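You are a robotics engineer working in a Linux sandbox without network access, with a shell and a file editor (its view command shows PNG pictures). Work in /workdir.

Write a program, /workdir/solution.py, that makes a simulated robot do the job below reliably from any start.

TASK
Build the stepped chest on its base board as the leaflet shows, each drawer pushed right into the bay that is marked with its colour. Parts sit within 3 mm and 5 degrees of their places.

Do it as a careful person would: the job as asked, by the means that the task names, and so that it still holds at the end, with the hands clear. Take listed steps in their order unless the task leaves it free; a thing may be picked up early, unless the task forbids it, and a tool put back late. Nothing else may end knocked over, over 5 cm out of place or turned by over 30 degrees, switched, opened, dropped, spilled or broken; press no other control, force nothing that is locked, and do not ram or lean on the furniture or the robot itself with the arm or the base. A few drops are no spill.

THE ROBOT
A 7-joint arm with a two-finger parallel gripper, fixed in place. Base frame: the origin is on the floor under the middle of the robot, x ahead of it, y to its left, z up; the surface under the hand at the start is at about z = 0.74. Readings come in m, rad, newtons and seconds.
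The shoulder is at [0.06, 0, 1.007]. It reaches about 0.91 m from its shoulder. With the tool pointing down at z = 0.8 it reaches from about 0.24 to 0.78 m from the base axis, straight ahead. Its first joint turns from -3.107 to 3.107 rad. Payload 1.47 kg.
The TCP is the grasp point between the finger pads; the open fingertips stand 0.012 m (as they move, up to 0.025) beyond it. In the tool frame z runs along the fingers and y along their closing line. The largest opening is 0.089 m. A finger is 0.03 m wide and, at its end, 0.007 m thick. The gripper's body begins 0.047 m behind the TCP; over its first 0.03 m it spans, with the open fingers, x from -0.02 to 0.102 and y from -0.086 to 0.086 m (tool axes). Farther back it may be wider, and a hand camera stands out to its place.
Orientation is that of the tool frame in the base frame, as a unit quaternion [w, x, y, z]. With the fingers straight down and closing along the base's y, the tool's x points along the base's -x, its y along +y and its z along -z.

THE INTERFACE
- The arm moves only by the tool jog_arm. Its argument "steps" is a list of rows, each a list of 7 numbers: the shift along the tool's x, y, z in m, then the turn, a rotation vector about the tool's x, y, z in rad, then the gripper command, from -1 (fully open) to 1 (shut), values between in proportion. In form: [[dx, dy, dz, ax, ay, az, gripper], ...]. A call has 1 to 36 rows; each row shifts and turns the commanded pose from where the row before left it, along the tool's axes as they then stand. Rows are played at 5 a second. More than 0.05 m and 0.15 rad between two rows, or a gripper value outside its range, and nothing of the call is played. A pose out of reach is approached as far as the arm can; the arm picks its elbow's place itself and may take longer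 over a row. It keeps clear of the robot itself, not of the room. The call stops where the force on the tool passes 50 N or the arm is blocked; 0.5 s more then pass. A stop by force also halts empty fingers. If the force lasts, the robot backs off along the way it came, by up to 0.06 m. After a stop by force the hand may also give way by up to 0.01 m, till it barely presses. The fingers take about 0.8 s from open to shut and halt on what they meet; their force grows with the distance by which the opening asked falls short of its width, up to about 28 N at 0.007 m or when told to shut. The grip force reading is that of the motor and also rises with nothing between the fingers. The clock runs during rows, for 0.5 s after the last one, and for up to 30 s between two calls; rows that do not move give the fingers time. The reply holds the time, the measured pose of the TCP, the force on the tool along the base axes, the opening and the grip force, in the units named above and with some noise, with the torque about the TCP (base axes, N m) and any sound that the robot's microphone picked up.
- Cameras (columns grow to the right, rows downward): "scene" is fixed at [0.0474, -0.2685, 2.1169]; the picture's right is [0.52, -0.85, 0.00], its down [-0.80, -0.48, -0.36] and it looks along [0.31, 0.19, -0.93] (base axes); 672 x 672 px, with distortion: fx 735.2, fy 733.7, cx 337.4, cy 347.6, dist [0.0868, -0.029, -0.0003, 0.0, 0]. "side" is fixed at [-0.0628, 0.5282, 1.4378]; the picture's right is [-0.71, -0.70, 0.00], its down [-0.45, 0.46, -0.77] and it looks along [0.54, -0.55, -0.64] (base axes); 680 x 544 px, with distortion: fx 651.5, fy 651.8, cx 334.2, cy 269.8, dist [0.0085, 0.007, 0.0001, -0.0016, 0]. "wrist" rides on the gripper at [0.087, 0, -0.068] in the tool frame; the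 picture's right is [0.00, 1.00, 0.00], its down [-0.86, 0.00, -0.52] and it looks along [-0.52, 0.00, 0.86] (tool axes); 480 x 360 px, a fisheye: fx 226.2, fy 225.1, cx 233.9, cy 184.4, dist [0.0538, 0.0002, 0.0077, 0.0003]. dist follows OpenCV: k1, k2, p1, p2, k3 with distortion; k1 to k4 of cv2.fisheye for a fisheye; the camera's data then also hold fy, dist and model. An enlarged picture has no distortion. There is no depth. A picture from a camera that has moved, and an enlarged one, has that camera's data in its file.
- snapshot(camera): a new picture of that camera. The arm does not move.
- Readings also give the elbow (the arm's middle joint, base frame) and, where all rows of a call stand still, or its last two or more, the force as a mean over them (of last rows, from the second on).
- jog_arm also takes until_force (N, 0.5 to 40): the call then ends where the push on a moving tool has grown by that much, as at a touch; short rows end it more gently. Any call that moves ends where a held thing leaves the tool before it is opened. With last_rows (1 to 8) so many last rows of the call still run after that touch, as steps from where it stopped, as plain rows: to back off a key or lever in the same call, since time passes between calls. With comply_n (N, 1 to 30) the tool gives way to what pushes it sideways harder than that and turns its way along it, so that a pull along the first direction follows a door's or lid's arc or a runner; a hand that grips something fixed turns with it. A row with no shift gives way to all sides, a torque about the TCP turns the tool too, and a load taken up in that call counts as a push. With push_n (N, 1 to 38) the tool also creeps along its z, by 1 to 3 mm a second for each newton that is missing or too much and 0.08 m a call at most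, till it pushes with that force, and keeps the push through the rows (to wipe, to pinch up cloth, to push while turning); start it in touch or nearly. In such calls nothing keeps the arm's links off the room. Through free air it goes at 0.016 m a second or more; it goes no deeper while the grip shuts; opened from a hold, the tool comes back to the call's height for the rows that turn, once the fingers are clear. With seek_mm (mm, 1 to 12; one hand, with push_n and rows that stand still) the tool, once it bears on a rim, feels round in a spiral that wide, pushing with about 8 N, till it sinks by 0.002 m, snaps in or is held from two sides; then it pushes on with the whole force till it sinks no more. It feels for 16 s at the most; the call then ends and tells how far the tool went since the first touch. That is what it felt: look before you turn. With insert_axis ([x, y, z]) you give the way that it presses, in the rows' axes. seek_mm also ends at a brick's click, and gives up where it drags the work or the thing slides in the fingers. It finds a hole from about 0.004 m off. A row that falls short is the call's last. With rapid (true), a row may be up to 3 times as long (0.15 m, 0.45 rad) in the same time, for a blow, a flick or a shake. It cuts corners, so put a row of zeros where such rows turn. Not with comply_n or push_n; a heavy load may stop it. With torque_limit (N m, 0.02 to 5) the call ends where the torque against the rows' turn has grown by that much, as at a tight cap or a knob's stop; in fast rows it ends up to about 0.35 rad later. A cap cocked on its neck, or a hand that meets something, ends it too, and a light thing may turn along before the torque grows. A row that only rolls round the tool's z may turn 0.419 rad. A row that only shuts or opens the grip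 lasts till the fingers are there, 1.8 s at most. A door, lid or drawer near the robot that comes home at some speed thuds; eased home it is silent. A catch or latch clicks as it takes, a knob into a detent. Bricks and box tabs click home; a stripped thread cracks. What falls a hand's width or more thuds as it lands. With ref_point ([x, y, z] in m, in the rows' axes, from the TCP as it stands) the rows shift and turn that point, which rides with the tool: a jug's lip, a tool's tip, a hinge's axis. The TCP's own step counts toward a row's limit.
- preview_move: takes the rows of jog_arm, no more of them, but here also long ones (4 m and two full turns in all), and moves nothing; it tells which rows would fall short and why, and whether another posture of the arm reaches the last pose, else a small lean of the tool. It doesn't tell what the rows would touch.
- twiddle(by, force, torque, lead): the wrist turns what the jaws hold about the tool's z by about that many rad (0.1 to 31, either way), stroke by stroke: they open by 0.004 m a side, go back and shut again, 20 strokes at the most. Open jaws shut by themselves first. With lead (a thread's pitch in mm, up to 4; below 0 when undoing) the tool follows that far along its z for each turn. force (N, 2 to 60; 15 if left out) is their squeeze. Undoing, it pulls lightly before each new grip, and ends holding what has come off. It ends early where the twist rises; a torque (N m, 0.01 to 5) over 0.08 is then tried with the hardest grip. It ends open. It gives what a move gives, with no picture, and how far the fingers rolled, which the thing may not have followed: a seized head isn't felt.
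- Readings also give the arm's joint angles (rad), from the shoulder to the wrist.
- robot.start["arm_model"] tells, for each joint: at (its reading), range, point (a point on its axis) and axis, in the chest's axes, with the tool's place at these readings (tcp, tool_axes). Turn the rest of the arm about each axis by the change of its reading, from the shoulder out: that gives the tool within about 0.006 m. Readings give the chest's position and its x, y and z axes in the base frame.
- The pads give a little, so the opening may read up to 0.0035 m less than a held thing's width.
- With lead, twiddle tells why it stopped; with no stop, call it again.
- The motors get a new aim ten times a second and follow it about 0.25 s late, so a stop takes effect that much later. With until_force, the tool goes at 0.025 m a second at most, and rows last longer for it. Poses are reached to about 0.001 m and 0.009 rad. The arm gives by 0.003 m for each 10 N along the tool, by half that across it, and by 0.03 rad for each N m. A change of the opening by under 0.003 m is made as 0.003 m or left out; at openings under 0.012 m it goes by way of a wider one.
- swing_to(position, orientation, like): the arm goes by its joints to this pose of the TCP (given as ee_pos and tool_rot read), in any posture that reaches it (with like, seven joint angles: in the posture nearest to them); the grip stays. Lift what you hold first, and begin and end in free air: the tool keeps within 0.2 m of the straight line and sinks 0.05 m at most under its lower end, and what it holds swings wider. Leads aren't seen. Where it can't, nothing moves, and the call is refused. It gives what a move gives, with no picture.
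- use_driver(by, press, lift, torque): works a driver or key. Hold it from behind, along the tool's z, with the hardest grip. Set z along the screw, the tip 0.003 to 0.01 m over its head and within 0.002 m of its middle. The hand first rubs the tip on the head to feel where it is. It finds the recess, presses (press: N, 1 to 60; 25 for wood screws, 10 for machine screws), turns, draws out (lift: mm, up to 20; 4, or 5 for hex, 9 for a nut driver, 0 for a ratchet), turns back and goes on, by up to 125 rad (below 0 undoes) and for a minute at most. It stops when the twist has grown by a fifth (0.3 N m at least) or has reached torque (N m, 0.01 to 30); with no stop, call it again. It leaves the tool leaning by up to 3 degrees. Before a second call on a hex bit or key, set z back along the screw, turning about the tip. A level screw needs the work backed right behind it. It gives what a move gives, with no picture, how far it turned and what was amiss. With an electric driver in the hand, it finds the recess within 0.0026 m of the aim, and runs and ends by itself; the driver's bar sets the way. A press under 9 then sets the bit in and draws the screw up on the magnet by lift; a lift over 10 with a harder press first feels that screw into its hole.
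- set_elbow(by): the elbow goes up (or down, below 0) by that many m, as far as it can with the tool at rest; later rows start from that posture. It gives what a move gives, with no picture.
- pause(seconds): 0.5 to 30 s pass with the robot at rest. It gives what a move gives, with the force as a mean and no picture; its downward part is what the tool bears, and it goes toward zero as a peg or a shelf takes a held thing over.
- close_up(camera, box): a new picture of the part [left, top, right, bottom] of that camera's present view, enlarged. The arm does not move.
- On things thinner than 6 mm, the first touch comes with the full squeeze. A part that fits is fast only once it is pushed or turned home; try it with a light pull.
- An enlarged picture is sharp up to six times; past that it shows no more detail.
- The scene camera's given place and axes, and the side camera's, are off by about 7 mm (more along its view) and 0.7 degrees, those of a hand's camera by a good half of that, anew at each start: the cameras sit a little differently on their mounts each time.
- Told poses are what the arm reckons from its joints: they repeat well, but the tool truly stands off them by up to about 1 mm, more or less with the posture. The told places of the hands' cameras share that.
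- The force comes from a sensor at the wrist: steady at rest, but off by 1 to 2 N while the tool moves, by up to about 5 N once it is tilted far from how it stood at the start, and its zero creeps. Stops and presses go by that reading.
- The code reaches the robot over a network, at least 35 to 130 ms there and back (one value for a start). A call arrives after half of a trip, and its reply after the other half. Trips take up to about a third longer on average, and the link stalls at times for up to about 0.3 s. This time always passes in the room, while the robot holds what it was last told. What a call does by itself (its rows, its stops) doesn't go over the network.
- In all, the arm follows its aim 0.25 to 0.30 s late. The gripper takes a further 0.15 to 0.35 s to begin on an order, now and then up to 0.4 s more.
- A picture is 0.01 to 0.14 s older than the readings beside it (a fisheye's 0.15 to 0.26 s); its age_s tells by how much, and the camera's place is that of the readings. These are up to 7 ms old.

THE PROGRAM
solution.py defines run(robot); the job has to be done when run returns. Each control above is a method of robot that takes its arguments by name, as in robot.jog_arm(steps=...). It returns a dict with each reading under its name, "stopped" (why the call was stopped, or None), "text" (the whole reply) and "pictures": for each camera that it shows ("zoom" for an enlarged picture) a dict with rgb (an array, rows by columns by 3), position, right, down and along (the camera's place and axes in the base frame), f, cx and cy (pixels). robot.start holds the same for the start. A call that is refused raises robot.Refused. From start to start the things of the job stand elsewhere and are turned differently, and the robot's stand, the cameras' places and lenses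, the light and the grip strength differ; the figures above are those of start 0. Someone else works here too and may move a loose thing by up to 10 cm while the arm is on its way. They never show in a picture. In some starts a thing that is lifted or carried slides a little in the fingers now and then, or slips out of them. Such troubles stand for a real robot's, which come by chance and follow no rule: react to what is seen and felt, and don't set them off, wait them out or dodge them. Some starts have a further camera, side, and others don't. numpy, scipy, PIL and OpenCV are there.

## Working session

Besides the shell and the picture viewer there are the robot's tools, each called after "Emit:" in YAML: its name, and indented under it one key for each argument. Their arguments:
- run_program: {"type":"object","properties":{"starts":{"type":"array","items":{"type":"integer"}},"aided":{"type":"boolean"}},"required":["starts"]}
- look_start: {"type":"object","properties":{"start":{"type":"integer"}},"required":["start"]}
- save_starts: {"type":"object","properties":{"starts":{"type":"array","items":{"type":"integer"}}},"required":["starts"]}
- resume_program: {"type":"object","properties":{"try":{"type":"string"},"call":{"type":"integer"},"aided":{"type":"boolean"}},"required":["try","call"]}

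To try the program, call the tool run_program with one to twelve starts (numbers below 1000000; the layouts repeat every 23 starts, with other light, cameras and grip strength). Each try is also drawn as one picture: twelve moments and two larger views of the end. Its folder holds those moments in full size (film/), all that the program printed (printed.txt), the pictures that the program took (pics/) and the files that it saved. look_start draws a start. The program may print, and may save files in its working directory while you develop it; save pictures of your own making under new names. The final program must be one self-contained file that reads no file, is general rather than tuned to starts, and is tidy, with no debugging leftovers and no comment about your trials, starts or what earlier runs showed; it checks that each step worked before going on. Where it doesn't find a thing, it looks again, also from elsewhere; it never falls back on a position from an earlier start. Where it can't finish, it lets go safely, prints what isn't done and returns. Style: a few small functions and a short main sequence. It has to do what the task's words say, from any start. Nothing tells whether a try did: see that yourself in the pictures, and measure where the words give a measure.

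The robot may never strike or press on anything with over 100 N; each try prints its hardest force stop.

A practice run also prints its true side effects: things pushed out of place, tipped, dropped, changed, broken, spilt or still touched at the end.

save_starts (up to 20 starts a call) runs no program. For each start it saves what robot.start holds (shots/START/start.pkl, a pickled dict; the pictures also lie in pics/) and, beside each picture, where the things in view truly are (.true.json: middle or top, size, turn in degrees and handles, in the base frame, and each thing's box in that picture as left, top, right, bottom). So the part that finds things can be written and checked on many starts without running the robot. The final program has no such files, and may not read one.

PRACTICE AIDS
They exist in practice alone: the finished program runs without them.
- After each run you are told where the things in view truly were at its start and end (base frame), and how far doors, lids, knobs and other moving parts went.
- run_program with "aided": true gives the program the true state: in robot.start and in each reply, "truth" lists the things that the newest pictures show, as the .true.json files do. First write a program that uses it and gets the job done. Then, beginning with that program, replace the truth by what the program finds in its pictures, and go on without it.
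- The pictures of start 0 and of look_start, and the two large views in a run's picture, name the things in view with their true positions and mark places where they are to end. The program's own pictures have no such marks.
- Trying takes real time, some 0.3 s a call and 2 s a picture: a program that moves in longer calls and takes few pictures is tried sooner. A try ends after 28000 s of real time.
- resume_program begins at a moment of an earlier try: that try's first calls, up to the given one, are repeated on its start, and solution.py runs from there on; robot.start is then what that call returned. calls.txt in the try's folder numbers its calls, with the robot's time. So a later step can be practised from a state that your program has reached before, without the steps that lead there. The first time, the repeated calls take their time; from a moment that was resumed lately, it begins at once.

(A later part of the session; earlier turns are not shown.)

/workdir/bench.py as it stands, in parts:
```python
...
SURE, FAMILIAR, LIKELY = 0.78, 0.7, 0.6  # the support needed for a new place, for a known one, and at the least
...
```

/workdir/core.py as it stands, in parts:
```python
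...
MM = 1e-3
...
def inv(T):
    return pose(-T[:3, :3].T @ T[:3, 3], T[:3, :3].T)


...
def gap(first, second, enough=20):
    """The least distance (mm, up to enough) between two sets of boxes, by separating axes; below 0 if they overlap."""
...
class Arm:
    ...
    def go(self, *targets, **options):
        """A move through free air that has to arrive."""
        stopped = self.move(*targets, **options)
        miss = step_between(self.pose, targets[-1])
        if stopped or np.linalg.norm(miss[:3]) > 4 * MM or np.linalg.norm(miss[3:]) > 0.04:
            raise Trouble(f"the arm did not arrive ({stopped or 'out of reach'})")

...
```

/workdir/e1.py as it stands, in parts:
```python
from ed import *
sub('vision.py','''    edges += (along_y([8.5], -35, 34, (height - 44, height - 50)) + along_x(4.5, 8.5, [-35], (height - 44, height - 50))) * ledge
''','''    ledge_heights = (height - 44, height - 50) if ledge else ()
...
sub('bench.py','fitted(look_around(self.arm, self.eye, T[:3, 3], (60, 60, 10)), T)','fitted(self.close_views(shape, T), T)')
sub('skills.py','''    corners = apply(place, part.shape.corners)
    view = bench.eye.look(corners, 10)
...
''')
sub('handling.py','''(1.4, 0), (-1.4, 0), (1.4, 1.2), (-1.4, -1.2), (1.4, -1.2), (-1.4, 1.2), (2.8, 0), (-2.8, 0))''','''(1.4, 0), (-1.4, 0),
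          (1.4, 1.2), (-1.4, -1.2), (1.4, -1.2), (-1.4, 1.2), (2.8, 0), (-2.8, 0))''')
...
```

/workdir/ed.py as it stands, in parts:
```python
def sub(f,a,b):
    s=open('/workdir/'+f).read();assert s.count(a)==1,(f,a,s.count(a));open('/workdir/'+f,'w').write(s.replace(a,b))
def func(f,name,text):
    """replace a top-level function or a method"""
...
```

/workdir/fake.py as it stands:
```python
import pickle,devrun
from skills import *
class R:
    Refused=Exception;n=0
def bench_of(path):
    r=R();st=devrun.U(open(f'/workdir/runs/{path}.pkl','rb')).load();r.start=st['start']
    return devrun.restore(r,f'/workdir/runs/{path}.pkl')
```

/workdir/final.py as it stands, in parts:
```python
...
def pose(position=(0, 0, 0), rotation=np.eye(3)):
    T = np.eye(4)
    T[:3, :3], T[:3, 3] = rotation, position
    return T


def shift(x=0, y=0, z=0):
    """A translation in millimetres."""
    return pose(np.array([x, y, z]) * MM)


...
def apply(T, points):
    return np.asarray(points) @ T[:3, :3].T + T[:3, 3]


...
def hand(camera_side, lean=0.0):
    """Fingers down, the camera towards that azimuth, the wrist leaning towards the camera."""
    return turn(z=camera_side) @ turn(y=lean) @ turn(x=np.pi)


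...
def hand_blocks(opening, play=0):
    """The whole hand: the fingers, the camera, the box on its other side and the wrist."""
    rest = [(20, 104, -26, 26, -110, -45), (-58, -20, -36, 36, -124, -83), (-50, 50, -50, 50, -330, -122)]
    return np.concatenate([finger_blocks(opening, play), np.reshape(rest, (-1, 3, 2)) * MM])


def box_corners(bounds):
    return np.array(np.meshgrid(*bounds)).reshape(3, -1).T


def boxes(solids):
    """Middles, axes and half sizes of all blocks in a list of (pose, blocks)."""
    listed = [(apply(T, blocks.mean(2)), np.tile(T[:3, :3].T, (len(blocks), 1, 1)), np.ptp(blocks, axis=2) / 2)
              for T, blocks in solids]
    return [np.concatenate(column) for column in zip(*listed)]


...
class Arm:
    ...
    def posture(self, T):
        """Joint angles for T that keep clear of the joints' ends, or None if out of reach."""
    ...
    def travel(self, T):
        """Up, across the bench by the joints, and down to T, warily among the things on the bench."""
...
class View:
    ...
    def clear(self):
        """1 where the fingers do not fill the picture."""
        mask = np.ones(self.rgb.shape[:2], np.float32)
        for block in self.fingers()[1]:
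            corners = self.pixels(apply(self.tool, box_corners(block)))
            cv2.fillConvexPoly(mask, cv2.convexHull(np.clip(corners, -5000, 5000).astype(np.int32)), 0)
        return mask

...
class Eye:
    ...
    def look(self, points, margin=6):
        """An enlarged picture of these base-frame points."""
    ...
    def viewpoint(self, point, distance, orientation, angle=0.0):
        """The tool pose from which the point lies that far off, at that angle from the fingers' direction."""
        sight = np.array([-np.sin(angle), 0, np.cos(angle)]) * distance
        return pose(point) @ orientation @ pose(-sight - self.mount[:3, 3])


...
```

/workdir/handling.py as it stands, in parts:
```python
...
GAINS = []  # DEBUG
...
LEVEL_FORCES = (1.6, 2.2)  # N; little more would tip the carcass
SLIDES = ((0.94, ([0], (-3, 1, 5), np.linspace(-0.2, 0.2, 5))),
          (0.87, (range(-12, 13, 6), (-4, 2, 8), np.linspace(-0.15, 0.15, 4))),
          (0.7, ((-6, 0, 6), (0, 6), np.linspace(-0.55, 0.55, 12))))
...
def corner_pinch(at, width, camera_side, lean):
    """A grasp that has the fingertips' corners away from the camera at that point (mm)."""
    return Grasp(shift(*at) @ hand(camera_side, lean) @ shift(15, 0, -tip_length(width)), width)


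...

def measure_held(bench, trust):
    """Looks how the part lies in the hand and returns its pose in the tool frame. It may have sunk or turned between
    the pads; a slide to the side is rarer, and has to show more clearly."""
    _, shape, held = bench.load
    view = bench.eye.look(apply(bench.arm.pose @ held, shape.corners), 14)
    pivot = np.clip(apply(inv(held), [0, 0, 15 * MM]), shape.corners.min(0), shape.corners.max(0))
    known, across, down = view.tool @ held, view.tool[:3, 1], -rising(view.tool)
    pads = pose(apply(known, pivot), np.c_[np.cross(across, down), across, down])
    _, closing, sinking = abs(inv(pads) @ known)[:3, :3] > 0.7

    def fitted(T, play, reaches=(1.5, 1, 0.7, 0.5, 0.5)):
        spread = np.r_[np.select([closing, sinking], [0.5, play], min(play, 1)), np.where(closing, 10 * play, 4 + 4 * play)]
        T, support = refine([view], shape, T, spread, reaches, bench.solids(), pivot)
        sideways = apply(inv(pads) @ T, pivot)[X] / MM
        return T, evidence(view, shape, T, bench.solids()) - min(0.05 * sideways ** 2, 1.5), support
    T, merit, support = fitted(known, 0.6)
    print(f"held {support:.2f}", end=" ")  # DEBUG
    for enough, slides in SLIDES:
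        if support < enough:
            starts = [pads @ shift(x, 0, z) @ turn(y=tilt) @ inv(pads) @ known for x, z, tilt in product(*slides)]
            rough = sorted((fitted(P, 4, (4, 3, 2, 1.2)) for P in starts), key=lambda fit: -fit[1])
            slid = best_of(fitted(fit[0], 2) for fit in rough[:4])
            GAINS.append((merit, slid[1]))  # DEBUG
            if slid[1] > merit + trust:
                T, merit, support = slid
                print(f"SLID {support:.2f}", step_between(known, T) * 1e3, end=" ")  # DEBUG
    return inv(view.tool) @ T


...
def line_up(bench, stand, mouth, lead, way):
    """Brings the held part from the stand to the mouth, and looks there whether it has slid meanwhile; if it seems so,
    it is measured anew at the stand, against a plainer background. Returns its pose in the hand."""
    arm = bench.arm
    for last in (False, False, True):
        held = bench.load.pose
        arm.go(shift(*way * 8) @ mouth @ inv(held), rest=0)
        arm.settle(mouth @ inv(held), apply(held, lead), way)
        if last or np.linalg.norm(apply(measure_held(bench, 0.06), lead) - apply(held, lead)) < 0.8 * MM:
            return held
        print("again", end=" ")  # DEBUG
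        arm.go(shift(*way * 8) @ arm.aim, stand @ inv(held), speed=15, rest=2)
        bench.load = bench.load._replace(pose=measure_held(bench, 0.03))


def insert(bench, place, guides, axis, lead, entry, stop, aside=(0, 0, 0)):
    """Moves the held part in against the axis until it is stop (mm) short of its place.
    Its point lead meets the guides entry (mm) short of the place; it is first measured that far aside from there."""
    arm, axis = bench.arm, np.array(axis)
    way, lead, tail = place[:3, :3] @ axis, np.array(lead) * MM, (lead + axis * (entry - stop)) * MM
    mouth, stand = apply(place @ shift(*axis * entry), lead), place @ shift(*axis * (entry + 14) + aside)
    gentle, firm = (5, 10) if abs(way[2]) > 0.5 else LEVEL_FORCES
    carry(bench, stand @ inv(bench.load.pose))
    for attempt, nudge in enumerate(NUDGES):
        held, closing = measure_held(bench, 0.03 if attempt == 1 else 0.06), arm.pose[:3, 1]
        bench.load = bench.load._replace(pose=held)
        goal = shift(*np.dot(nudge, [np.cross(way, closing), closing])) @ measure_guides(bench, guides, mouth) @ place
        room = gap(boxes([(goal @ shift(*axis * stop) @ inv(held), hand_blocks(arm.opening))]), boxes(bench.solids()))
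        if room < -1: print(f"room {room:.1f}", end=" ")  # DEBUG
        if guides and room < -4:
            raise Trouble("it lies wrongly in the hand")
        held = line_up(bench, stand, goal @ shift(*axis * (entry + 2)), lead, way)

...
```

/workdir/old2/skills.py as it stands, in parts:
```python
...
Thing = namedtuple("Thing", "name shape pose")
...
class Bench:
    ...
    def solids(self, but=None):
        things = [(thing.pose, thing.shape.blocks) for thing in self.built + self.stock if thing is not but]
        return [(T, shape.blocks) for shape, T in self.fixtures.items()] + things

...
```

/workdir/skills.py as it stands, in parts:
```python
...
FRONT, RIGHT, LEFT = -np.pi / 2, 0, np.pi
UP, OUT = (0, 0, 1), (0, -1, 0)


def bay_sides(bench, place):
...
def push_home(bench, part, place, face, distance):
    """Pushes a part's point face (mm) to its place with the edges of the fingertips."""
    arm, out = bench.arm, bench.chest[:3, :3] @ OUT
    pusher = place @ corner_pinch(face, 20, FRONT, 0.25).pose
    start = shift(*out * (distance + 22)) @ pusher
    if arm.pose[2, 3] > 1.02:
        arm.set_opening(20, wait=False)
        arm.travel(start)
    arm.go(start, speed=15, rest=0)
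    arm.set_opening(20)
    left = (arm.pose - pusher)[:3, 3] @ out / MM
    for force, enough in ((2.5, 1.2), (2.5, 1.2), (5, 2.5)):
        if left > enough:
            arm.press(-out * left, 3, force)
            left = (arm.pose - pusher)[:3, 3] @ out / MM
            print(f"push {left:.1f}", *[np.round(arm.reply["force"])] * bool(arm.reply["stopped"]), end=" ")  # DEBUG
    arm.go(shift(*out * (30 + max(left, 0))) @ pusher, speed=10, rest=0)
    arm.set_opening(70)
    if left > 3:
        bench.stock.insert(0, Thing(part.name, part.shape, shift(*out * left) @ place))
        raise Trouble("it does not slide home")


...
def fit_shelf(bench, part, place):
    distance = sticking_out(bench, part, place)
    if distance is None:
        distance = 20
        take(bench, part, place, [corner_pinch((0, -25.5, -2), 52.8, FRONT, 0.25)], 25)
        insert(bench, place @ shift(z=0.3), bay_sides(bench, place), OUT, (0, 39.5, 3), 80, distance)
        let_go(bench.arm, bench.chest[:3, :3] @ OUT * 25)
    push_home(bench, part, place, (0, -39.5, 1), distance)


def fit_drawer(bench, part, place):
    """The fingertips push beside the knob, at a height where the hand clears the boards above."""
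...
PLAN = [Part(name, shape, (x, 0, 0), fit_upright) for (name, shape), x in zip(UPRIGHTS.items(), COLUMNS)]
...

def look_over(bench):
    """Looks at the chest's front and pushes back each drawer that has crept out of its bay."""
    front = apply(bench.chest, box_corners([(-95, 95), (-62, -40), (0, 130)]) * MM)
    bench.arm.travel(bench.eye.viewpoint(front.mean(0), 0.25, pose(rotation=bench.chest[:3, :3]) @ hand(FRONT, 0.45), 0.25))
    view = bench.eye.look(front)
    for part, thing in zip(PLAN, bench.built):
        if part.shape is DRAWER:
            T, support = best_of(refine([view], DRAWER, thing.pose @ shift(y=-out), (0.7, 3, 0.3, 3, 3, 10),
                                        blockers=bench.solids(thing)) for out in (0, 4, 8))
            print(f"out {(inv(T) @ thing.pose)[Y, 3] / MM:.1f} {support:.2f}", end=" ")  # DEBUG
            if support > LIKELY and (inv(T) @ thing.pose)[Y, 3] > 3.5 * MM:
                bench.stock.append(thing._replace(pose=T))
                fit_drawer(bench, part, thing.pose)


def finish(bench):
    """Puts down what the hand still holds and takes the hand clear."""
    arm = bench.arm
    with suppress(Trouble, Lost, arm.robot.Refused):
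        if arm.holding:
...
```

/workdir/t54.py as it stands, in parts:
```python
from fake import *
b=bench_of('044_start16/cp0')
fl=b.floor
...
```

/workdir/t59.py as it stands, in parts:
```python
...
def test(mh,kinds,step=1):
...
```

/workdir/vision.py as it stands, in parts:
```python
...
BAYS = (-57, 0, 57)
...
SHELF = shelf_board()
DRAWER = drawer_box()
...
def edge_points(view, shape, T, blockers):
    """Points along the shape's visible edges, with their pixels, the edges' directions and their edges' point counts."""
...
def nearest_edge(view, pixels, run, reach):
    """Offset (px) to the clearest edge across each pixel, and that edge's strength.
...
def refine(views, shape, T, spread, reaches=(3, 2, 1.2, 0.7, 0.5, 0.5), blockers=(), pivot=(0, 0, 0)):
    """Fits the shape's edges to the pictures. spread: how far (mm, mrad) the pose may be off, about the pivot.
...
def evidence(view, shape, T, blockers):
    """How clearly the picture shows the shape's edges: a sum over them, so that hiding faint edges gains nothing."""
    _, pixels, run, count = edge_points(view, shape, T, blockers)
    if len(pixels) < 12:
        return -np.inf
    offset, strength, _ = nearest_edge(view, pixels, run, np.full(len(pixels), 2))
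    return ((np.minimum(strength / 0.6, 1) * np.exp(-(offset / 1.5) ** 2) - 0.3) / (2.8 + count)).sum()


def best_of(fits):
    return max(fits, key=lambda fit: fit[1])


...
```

View /tmp/m.png

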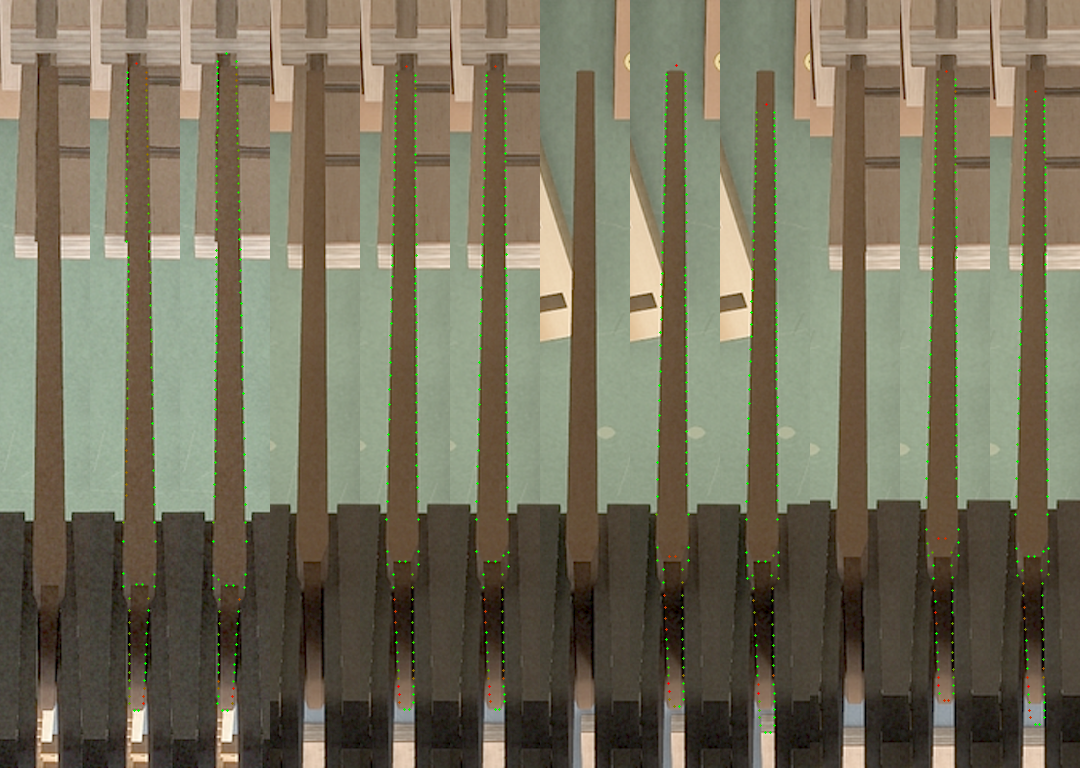

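```bash
cd /workdir; sleep 60; cat /tmp/a.txt; cat > t64.py <<'E'
import t59
from t59 import *
k,sat,trust=map(float,sys.argv[1:4])
def evidence(view,shape,T,blockers):
    _,pixels,run,count=edge_points(view,shape,T,blockers)
    if len(pixels)<12: return -np.inf
    offset,strength,_=nearest_edge(view,pixels,run,np.full(len(pixels),2))
    return ((np.minimum(strength/sat,1)*np.exp(-(offset/1.5)**2)-.3)/(k+count)).sum()
handling.evidence=evidence; handling.SLIDES=handling.SLIDES[:1]
print(sys.argv[1:])
for kind in ('none','slide','knock'):
    handling.GAINS.clear(); test(lambda b,t:handling.measure_held(b,trust),[kind])
    G=np.array(handling.GAINS)
    if len(G) and kind!='knock': print('   gain',np.percentile(G[:,1]-G[:,0],[5,10,25,50,75,90,97]).round(2).tolist())
E
(sh -c "python3 t64.py 2.8 .6 1.1; python3 t64.py .5 .6 1.5" > /tmp/c.txt 2>&1 & sh -c "python3 t64.py .5 1.2 1.5; python3 t64.py 0 1 1.7" > /tmp/b.txt 2>&1; wait); cat /tmp/c.txt /tmp/b.txt
```

```text
['panels', '1.2']
none 59 median [0.4 4.5] >1.3 2 >2.5 0 rot>50 3
   merit [2.6 3.2 3.8] gain [0.16, 0.37, 0.53, 0.78, 1.19, 1.63]
slide 59 median [ 0.6 20. ] >1.3 13 >2.5 7 rot>50 10 22:35 22:48 39:81 39:82 39:83 39:115 39:131 39:173
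['2.8', '.6', '1.1']
none 59 median [0.4 5.1] >1.3 3 >2.5 0 rot>50 3
   gain [0.12, 0.21, 0.4, 0.6, 0.87, 1.58, 1.64]
slide 59 median [ 0.6 20. ] >1.3 13 >2.5 7 rot>50 10 22:35 22:48 39:81 39:82 39:83 39:115 39:131 39:173
   gain [0.95, 1.34, 1.98, 2.46, 2.67, 3.0, 3.28]
knock 74 median [ 0.7 17. ] >1.3 16 >2.5 6 rot>50 10 22:35 22:38 22:53 22:56 22:138 39:81 39:82 39:87
['.5', '.6', '1.5']
none 59 median [0.5 5.5] >1.3 4 >2.5 1 rot>50 3 39:83
   gain [0.25, 0.4, 0.7, 1.05, 1.57, 2.75, 3.4]
slide 59 median [ 0.6 18.3] >1.3 10 >2.5 5 rot>50 8 22:35 39:82 39:83 39:115 39:131
   gain [1.9, 2.45, 3.41, 4.34, 4.62, 5.23, 5.52]
knock 74 median [ 0.6 15.3] >1.3 15 >2.5 7 rot>50 8 22:35 22:56 22:138 22:146 39:81 39:83 39:87 39:123
['.5', '1.2', '1.5']
none 59 median [0.5 5.4] >1.3 4 >2.5 1 rot>50 3 39:83
   gain [0.24, 0.29, 0.62, 0.96, 1.53, 2.45, 3.07]
slide 59 median [ 0.6 16.2] >1.3 12 >2.5 6 rot>50 8 22:35 39:81 39:82 39:83 39:115 39:120 39:131
   gain [1.59, 2.41, 3.37, 4.03, 4.49, 4.73, 5.17]
knock 74 median [ 0.6 13.6] >1.3 13 >2.5 7 rot>50 9 22:35 22:53 22:56 22:138 39:81 39:83 39:87 39:123
['0', '1', '1.7']
none 59 median [0.5 6.7] >1.3 5 >2.5 1 rot>50 3 39:83
   gain [0.29, 0.38, 0.76, 1.17, 2.02, 3.19, 4.04]
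slide 59 median [ 0.6 15.9] >1.3 10 >2.5 5 rot>50 7 22:35 39:81 39:82 39:83 39:120 39:131
   gain [2.54, 3.31, 4.18, 5.07, 5.6, 6.03, 6.31]
knock 74 median [ 0.6 12.2] >1.3 10 >2.5 6 rot>50 7 22:35 22:56 22:138 39:81 39:83 39:87 39:120 39:123
```

```bash
cd /workdir; python3 - <<'E'
from ed import *
sub('vision.py','np.minimum(strength / 0.6, 1) * np.exp(-(offset / 1.5) ** 2) - 0.3) / (2.8 + count)','np.minimum(strength, 1) * np.exp(-(offset / 1.5) ** 2) - 0.3) / (0.5 + count)')
sub('handling.py','min(0.05 * sideways ** 2, 1.5)','min(0.07 * sideways ** 2, 2.5)')
sub('handling.py','measure_held(bench, 0.06), lead','measure_held(bench, CLEARLY), lead')
sub('handling.py','pose=measure_held(bench, 0.03))','pose=measure_held(bench, FAINTLY))')
sub('handling.py','measure_held(bench, 0.03 if attempt == 1 else 0.06)','measure_held(bench, FAINTLY if attempt == 1 else CLEARLY)')
sub('handling.py','SLIDES = ','CLEARLY, FAINTLY = 1.7, 0.9  # the gain in evidence that a slide needs to be believed\nSLIDES = ')
sub('handling.py','def measure_held(bench, trust):','def measure_held(bench, gain):')
sub('handling.py','merit + trust','merit + gain')
sub('handling.py','''print(f"SLID {support:.2f}", step''','''print(f"SLID {support:.2f} g{GAINS[-1][1] - GAINS[-1][0]:.1f}", step''')
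sub('skills.py','''    """Pushes a part's point face (mm) to its place with the edges of the fingertips."""
    arm, out = bench.arm, bench.chest[:3, :3] @ OUT
    pusher = place @ corner_pinch(face, 20, FRONT, 0.25).pose
''','''    """Pushes a part's point face (mm) to its place with the edges of the fingertips.
    At the finished chest the hand leans more, to clear the knobs above."""
    arm, out = bench.arm, bench.chest[:3, :3] @ OUT
    pusher = place @ corner_pinch(face, 20, FRONT, 0.25 if bench.wanted else 0.37).pose
''')
sub('skills.py','push_home(bench, part, place, (0, -39.5, 1), distance)','push_home(bench, part, place, SHELF_EDGE, distance)')
sub('skills.py','UP, OUT = (0, 0, 1), (0, -1, 0)\n','UP, OUT = (0, 0, 1), (0, -1, 0)\nSHELF_EDGE = (0, -39.5, 1)\n')
func('skills.py','look_over','''def look_over(bench):
    """Pushes the shelves home once more, since a drawer can drag its shelf along,
    and then each drawer that is seen to have crept out of its bay."""
    front = apply(bench.chest, box_corners([(-95, 95), (-62, -40), (0, 130)]) * MM)
    stand = bench.eye.viewpoint(front.mean(0), 0.25, pose(rotation=bench.chest[:3, :3]) @ hand(FRONT, 0.45), 0.25)
    shelves, drawers = ([pair for pair in zip(PLAN, bench.built) if pair[0].shape is shape] for shape in (SHELF, DRAWER))
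    bench.arm.travel(stand)
    for part, shelf in shelves:
        push_home(bench, part, shelf.pose, SHELF_EDGE, 8)
    bench.arm.go(stand, rest=2)
    view = bench.eye.look(front)
    for part, drawer in drawers:
        T, support = best_of(refine([view], DRAWER, drawer.pose @ shift(y=-out), (0.7, 3, 0.3, 3, 3, 10),
                                    blockers=bench.solids(drawer)) for out in (0, 4, 8))
        print(f"out {(inv(T) @ drawer.pose)[Y, 3] / MM:.1f} {support:.2f}", end=" ")  # DEBUG
        if support > LIKELY and (inv(T) @ drawer.pose)[Y, 3] > 3.5 * MM:
            bench.stock.append(drawer._replace(pose=T))
            fit_drawer(bench, part, drawer.pose)
''')
from fake import *
b=bench_of('044_start16/cp0')
b.built=[Thing(p.name,p.shape,b.chest@shift(*p.place)) for p in PLAN];b.stock=[]
for p,t in zip(PLAN,b.built):
    if p.shape in (SHELF,DRAWER):
        lowest=p.place[2]==0
        face=(0,-39.5,1) if p.shape is SHELF else (0, 0, 28 if lowest and p.place[0] < BAYS[2] else 12)
        P=t.pose@corner_pinch(face,20,FRONT,.37).pose
        hb=hand_blocks(20)
        qs=[]
        for bx,by in ((.465,-.13),(.465,.02),(.465,.07)):
            q=b.arm.posture(shift(-30)@pose([bx-b.chest[0,3],by-b.chest[1,3],0])@P); qs.append(None if q is None else round(q[3],2))
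        print(p.name,p.place,[round(gap(boxes([(P,hb[k:k+1])]),boxes(b.solids(t))),1) for k in range(len(hb))],qs)
E
```

```text
shelf board (-57, -4.5, 38) [np.float64(5.5), np.float64(2.4), np.float64(4.1), np.float64(10.2), np.float64(2.4), np.float64(4.1), np.float64(10.2), np.float64(20.0), np.float64(18.4), np.float64(20.0)] [np.float64(2.93), np.float64(2.93), np.float64(2.86)]
shelf board (-57, -4.5, 82) [np.float64(20.0), np.float64(2.1), np.float64(4.1), np.float64(10.2), np.float64(2.1), np.float64(4.1), np.float64(10.2), np.float64(20.0), np.float64(20.0), np.float64(20.0)] [np.float64(2.91), np.float64(2.92), np.float64(2.86)]
shelf board (0, -4.5, 38) [np.float64(5.5), np.float64(2.4), np.float64(4.1), np.float64(10.2), np.float64(2.4), np.float64(4.1), np.float64(10.2), np.float64(20.0), np.float64(18.4), np.float64(20.0)] [np.float64(2.86), np.float64(2.97), np.float64(2.93)]
left bay drawer (-57, -42.7, 0) [np.float64(5.1), np.float64(2.8), np.float64(4.1), np.float64(1.5), np.float64(2.8), np.float64(4.1), np.float64(4.1), np.float64(20.0), np.float64(7.6), np.float64(20.0)] [np.float64(2.92), np.float64(2.92), np.float64(2.85)]
left bay drawer (-57, -42.7, 44.3) [np.float64(12.8), np.float64(5.5), np.float64(5.8), np.float64(4.1), np.float64(4.1), np.float64(5.8), np.float64(4.1), np.float64(20.0), np.float64(20.0), np.float64(20.0)] [np.float64(2.93), np.float64(2.93), np.float64(2.86)]
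left bay drawer (-57, -42.7, 88.3) [np.float64(20.0), np.float64(5.4), np.float64(5.8), np.float64(11.3), np.float64(5.4), np.float64(5.8), np.float64(11.3), np.float64(20.0), np.float64(20.0), np.float64(20.0)] [np.float64(2.89), np.float64(2.89), np.float64(2.83)]
middle bay drawer (0, -42.7, 0) [np.float64(5.1), np.float64(2.8), np.float64(4.1), np.float64(4.1), np.float64(2.8), np.float64(4.1), np.float64(1.5), np.float64(20.0), np.float64(7.6), np.float64(20.0)] [np.float64(2.85), np.float64(2.95), np.float64(2.92)]
middle bay drawer (0, -42.7, 44.3) [np.float64(12.8), np.float64(5.4), np.float64(5.8), np.float64(11.3), np.float64(5.4), np.float64(5.8), np.float64(2.9), np.float64(20.0), np.float64(20.0), np.float64(20.0)] [np.float64(2.86), np.float64(2.96), np.float64(2.93)]
right bay drawer (57, -42.7, 0) [np.float64(12.5), np.float64(2.8), np.float64(5.8), np.float64(11.3), np.float64(2.8), np.float64(5.8), np.float64(3.0), np.float64(20.0), np.float64(20.0), np.float64(20.0)] [np.float64(2.77), np.float64(2.91), np.float64(2.91)]
```

```bash
cd /workdir; ls; cat mk.sh; cat build.py; wc -l core.py vision.py hunt.py bench.py handling.py skills.py
```

```text
__pycache__
bench.py
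build.py
core.py
dev.py
dev_drop.py
dev_main.py
devrun.py
e1.py
ed.py
fake.py
fallback_038.py
fallback_040.py
fallback_043.py
fallback_046.py
fallback_047.py
final.py
fixedcam.py
fronts.py
g_base.py
g_rest.py
g_up.py
geo0.pkl
handling.py
hunt.py
lg.py
lg2.py
lint.py
m0.png
m1.png
meas.py
mk.sh
mont.py
old
old2
p_base.pkl
p_up.pkl
pfit.py
pics
runs
shots
show.py
skills.py
solution.py
start0
t10.py
t11.py
t12.py
t13.py
t14.py
t15.py
t16.py
t17.py
t18.py
t19.py
t2.py
t20.py
t21.py
t22.py
t23.py
t24.py
t25.py
t26.py
t27.py
t28.py
t29.py
t3.py
t30.py
t31.py
t32.py
t33.py
t4.py
t40.py
t41.py
t42.py
t43.py
t44.py
t5.py
t50.py
t51.py
t52.py
t53.py
t54.py
t55.py
t56.py
t57.py
t58.py
t59.py
t6.py
t60.py
t61.py
t62.py
t63.py
t64.py
t7.py
t8.py
t9.py
t_surv.py
vision.py
#!/bin/bash
# mk.sh RESUME UNTIL DROP
sed -e "s|^RESUME=.*|RESUME=$1|" -e "s|^UNTIL=.*|UNTIL=${2:-20}|" -e "s|^DROP=.*|DROP=${3:-{\}}|" /workdir/dev_main.py > /workdir/solution.py; grep -E '^(RESUME|UNTIL|DROP)' /workdir/solution.py | tr '\n' ' '
"""concatenates the modules into final.py"""
import re
head,body=[],[]
for m in 'core vision hunt bench handling skills'.split():
    for l in open(f'/workdir/{m}.py').read().split('\n'):
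        if l.endswith('# DEBUG') or re.match(r'from \w+ import \*',l): continue
        (head if re.match(r'(from|import) |"""Builds',l) else body).append(l)
doc=head.pop(0)
std=sorted(l for l in head if l.split()[1] in('collections','contextlib','itertools'))
rest=sorted((l for l in head if l not in std),key=lambda l:(l.startswith('from'),l))
t='\n'.join([doc,*std,'',*rest,*body]).rstrip()+'\n'
t=re.sub(r'\n{4,}','\n\n\n',t)
open('/workdir/final.py','w').write(t);compile(t,'final','exec');print(len(t.split('\n')),'lines')
  364 core.py
  386 vision.py
  150 hunt.py
  252 bench.py
  414 handling.py
  265 skills.py
 1831 total
```

```bash
cd /workdir; cat skills.py
```

```text
from handling import *


# ---------------------------------------------------------------- the kinds of parts

LEANS = (0, 0.18, 0.35, 0.5, 0.65, 0.8)
FRONT, RIGHT, LEFT = -np.pi / 2, 0, np.pi
UP, OUT = (0, 0, 1), (0, -1, 0)
SHELF_EDGE = (0, -39.5, 1)


def bay_sides(bench, place):
    """The two uprights of the bay at that place."""
    return [thing for thing in bench.built[:4] if abs((inv(place) @ thing.pose)[0, 3]) < 40 * MM]


def fit_upright(bench, part, place):
    """A leaning hand grips nearer the front, so that it clears the taller upright beside the place."""
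    top = part.shape.size[Z] - 7.5
    take(bench, part, place, [pinch((0, -45 * lean, top), 18 - 6 * lean, 9, FRONT, lean) for lean in LEANS], 35)
    insert(bench, place, [Thing("base board", BASE, bench.chest)], UP, (0, 0, -12), 12, -1.5)
    let_go(bench.arm, (0, 0, 45))


def fit_panel(bench, part, place):
    take(bench, part, place, [pinch((2, 0, part.shape.size[2]), 16, 4, RIGHT, lean) for lean in LEANS], 40)
    entry = ROOFS[max(0, BAYS.index(part.place[0]) - 1)]
    insert(bench, place, bay_sides(bench, place), UP, (0, 0, 0), entry, -1.5, (0, 45, 0))
    let_go(bench.arm, (0, 0, 45))


def fit_crest(bench, part, place):
    """For the longest reach the hand leans away from its camera, which would otherwise meet the rack."""
    grasps = [pinch((0, 0, 23), 13 - 8 * abs(lean), 6, side, lean)
              for lean in (*LEANS, -0.8, -0.95, -1.05, -1.15) for side in (RIGHT, LEFT)]
    take(bench, part, place, grasps, 30)
    guides = [thing for thing in bench.built if thing.shape is WIDE_TOP]
    insert(bench, place, guides, UP, (0, 0, -7.5), 7.5, -1.5, (0, 30, 0))
    let_go(bench.arm, (0, 0, 45))


def fit_wide_top(bench, part, place):
    take(bench, part, place, [pinch((0, 25, 8), 7.5, 68.7, FRONT)], 25)
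    insert(bench, place, bay_sides(bench, place), UP, (0, 0, 0), 7.5, -1.5)
    let_go(bench.arm, (0, 0, 45))


def press_down(bench, place):
    """Presses on a top board beside its slot, and rubs it about till it sinks if it rides on the tenon."""
    arm, tip = bench.arm, place @ pinch((10, 0, 8), 0, 0, FRONT).pose
    arm.set_opening(0, wait=False)
    arm.go(shift(z=14) @ tip)
    arm.press((0, 0, -15), 2, 3)
    print(f"high {(arm.pose - tip)[2, 3] / MM:.1f}", end=" ")  # DEBUG
    if (arm.pose - tip)[2, 3] > 2.5 * MM:
        arm.move(rest=10, push_n=8, seek_mm=4)
        print(f"sought {(arm.pose - tip)[:3, 3] / MM}", arm.reply["stopped"], end=" ")  # DEBUG
    arm.glide((0, 0, 20), speed=10, rest=0)


def fit_narrow_top(bench, part, place):
    """The taller upright leaves no room for a finger, so the board is set down behind its place and pushed home."""
    arm = bench.arm
    take(bench, part, place, [pinch((0, 50, 8), 11, 57.8, FRONT)], 25)
    insert(bench, place @ shift(0.7, 12.5), bay_sides(bench, place), UP, (0, 0, 0), 12, 7.5, (14, 0, 0))
    let_go(arm, (0, 0, 20))
    pusher = place @ pinch((2, 46.9 + 15 - 1, 8), 10, 24, FRONT).pose
    arm.go(pusher @ shift(-23, 0, -22), rest=0)
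    arm.set_opening(24)
    arm.go(pusher @ shift(-23), speed=10)
    arm.move(pusher, speed=2, until_force=3, rest=2)
    arm.go(pusher @ shift(-5), pusher @ shift(-5, 0, -30), rest=0)
    press_down(bench, place)
    arm.go(pusher @ shift(-5, 0, -45), rest=2)


def push_home(bench, part, place, face, distance):
    """Pushes a part's point face (mm) to its place with the edges of the fingertips.
    At the finished chest the hand leans more, to clear the knobs above."""
    arm, out = bench.arm, bench.chest[:3, :3] @ OUT
    pusher = place @ corner_pinch(face, 20, FRONT, 0.25 if bench.wanted else 0.37).pose
    start = shift(*out * (distance + 22)) @ pusher
    if arm.pose[2, 3] > 1.02:
        arm.set_opening(20, wait=False)
        arm.travel(start)
    arm.go(start, speed=15, rest=0)
    arm.set_opening(20)
    left = (arm.pose - pusher)[:3, 3] @ out / MM
    for force, enough in ((2.5, 1.2), (2.5, 1.2), (5, 2.5)):
        if left > enough:
            arm.press(-out * left, 3, force)
            left = (arm.pose - pusher)[:3, 3] @ out / MM
            print(f"push {left:.1f}", *[np.round(arm.reply["force"])] * bool(arm.reply["stopped"]), end=" ")  # DEBUG
    arm.go(shift(*out * (30 + max(left, 0))) @ pusher, speed=10, rest=0)
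    arm.set_opening(70)
    if left > 3:
        bench.stock.insert(0, Thing(part.name, part.shape, shift(*out * left) @ place))
        raise Trouble("it does not slide home")


def sticking_out(bench, part, place):
    """How far (mm) such a part sticks out of its bay, if one lies there; it then leaves the stock."""
    for thing in bench.find(part.name):
        for T in part.shape.alike(thing.pose):
            x, y, z, *turns = step_between(place, T) / MM
            if -62 < y < 3 and np.hypot(x, z) < 4 and np.linalg.norm(turns) < 100:
                bench.forget(thing)
                return -y
    return None


def fit_shelf(bench, part, place):
    distance = sticking_out(bench, part, place)
    if distance is None:
        distance = 20
        take(bench, part, place, [corner_pinch((0, -25.5, -2), 52.8, FRONT, 0.25)], 25)
        insert(bench, place @ shift(z=0.3), bay_sides(bench, place), OUT, (0, 39.5, 3), 80, distance)
        let_go(bench.arm, bench.chest[:3, :3] @ OUT * 25)
    push_home(bench, part, place, SHELF_EDGE, distance)


def fit_drawer(bench, part, place):
    """The fingertips push beside the knob, at a height where the hand clears the boards above."""
    distance, lowest = sticking_out(bench, part, place), part.place[2] == 0
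    if distance is None:
        distance = 40 if lowest else 25
        take(bench, part, place, [corner_pinch((0, 19, 15), 46.6, FRONT, 0.25)], 30)
        insert(bench, place @ shift(z=3), bay_sides(bench, place), OUT, (0, 78, 0), 80, distance)
        let_go(bench.arm, bench.chest[:3, :3] @ OUT * 40)
    push_home(bench, part, place, (0, 0, 28 if lowest and part.place[0] < BAYS[2] else 12), distance)


# ---------------------------------------------------------------- the job

def offset_from(place, shape, T):
    """How far (mm) the corners of the shape at T are from their places."""
    corners = apply(place, shape.corners)
    return min(np.linalg.norm(apply(P, shape.corners) - corners, axis=1).max() for P in shape.alike(T)) / MM


def borne_out(bench, shape, place, views):
    """Whether the pictures show the shape in that place."""
    T, support = refine(views, shape, place, (0.7, 0.5, 0.3, 3, 3, 10) if shape is SHELF else (1, 1, 2, 20, 20, 20),
                        (2, 1.2, 0.7, 0.7), bench.solids())
    print(f"ok {support:.2f} {offset_from(place, shape, T):.1f}", end=" ")  # DEBUG
    needed = 0.85 if shape in (NARROW_TOP, WIDE_TOP) else FAMILIAR if len(views) > 1 else LIKELY
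    return support > needed and offset_from(place, shape, T) < 3


def in_place(bench, part, place):
    """Looks whether the part sits in its place, in doubt from all sides; a drawer is told by the colour of its front."""
    view = bench.eye.look(apply(place, part.shape.corners), 10)
    if part.shape is DRAWER:
        differences = np.linalg.norm(bench.marks - colour_along([view], place, (-20, 0, 8), (20, 0, 8)), axis=1)
        print(differences.round(), end="")  # DEBUG
        return DRAWER_NAMES[differences.argmin()] == part.name
    return (borne_out(bench, part.shape, place, [view])
            or borne_out(bench, part.shape, place, bench.close_views(part.shape, place)))


def already_there(bench, part, place):
    """Whether a part that got away has dropped right into its place; it then leaves the stock."""
    for thing in bench.find(part.name):
        if offset_from(place, part.shape, thing.pose) < 2.5:
            bench.forget(thing)
            return True
    return False


def back_off(bench):
    """After a mishap: puts down what is still held, or takes the empty fingers away and looks round there."""
    arm = bench.arm
    bench.last_seen = arm.pose[:3, 3]
    if arm.holding:
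        return unload(bench, neatly=arm.dice.random() < 0.7)
    arm.set_opening(arm.opening + 8)
    arm.move(arm.aim @ shift(z=-30), speed=10, until_force=10)
    arm.set_opening(FULL_OPENING, wait=False)
    bench.hunt(bench.last_seen, SURE)


def try_to_fit(bench, part, place):
    """Returns whether the part is then seen in its place; if not, it is looked for from all sides."""
    part.fit(bench, part, place)
    if in_place(bench, part, place):
        return True
    print(f"\n!! {part.name}: not seen in place @{bench.arm.robot.n}  ", end=" ")  # DEBUG
    back_off(bench)
    if bench.lacks(part.name):
        bench.examine(part.name, part.shape, place)
    return False


def fit(bench, part):
    """Fits one part, and tries again from wherever it has got to if that goes wrong."""
    place, trouble = bench.chest @ shift(*part.place), None
    for _ in range(12):
        try:
            if trouble:
                back_off(bench)
            trouble = None
            if already_there(bench, part, place) or try_to_fit(bench, part, place):
                bench.wanted.remove(part)
                bench.built.append(Thing(part.name, part.shape, place))
                return
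        except (Trouble, bench.arm.robot.Refused) as reason:
            trouble = reason
            print(f"\n!! {part.name}: {trouble} @{bench.arm.robot.n} w{bench.arm.opening:.1f}", (apply(inv(bench.chest), bench.arm.pose[:3, 3]) * 1e3).round(), end=" ")  # DEBUG
    raise Lost(trouble or "it is not seen in its place")


PLAN = [Part(name, shape, (x, 0, 0), fit_upright) for (name, shape), x in zip(UPRIGHTS.items(), COLUMNS)]
PLAN += [Part(name, shape, (x, 37.3, 0), fit_panel) for (name, shape), x in zip(PANELS.items(), BAYS)]
PLAN += [Part("narrow top board", NARROW_TOP, (BAYS[bay] + 5.55, 0, ROOFS[bay]), fit_narrow_top) for bay in (2, 1)]
PLAN += [Part("wide top board", WIDE_TOP, (BAYS[0], 0, ROOFS[0]), fit_wide_top)]
PLAN += [Part("shelf board", SHELF, (BAYS[bay], -4.5, ROOFS[level]), fit_shelf) for bay, level in ((0, 2), (0, 1), (1, 2))]
PLAN += [Part(name, DRAWER, (BAYS[bay], -42.7, z), fit_drawer)
         for bay, name in enumerate(DRAWER_NAMES) for z in FLOORS[:3 - bay]]
PLAN += [Part("crest strip", CREST, (BAYS[0], 28, ROOFS[0] + 8), fit_crest)]


def look_over(bench):
    """Pushes the shelves home once more, since a drawer can drag its shelf along,
    and then each drawer that is seen to have crept out of its bay."""
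    front = apply(bench.chest, box_corners([(-95, 95), (-62, -40), (0, 130)]) * MM)
    stand = bench.eye.viewpoint(front.mean(0), 0.25, pose(rotation=bench.chest[:3, :3]) @ hand(FRONT, 0.45), 0.25)
    shelves, drawers = ([pair for pair in zip(PLAN, bench.built) if pair[0].shape is shape] for shape in (SHELF, DRAWER))
    bench.arm.travel(stand)
    for part, shelf in shelves:
        push_home(bench, part, shelf.pose, SHELF_EDGE, 8)
    bench.arm.go(stand, rest=2)
    view = bench.eye.look(front)
    for part, drawer in drawers:
        T, support = best_of(refine([view], DRAWER, drawer.pose @ shift(y=-out), (0.7, 3, 0.3, 3, 3, 10),
                                    blockers=bench.solids(drawer)) for out in (0, 4, 8))
        print(f"out {(inv(T) @ drawer.pose)[Y, 3] / MM:.1f} {support:.2f}", end=" ")  # DEBUG
        if support > LIKELY and (inv(T) @ drawer.pose)[Y, 3] > 3.5 * MM:
            bench.stock.append(drawer._replace(pose=T))
            fit_drawer(bench, part, drawer.pose)


def finish(bench):
    """Puts down what the hand still holds and takes the hand clear."""
    arm = bench.arm
    with suppress(Trouble, Lost, arm.robot.Refused):
        if arm.holding:
            unload(bench, neatly=False)
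    with suppress(Trouble, arm.robot.Refused):
        if arm.holding:
            arm.glide((0, 0, -300), speed=5, until_force=4)
            let_go(arm, (0, 0, 30))
        arm.travel(pose([0.42, 0, 1.1]) @ hand(0))


def run(robot):
    bench = Bench(Arm(robot), PLAN)
    try:
        bench.take_stock()
        for part in PLAN:
            fit(bench, part)
        look_over(bench)
    except (Trouble, Lost, robot.Refused) as reason:
        print(f"Stopped: {reason}.")
        print("Not done:", ", ".join(part.name for part in bench.wanted) or "the last check of the drawers")
    finish(bench)
```

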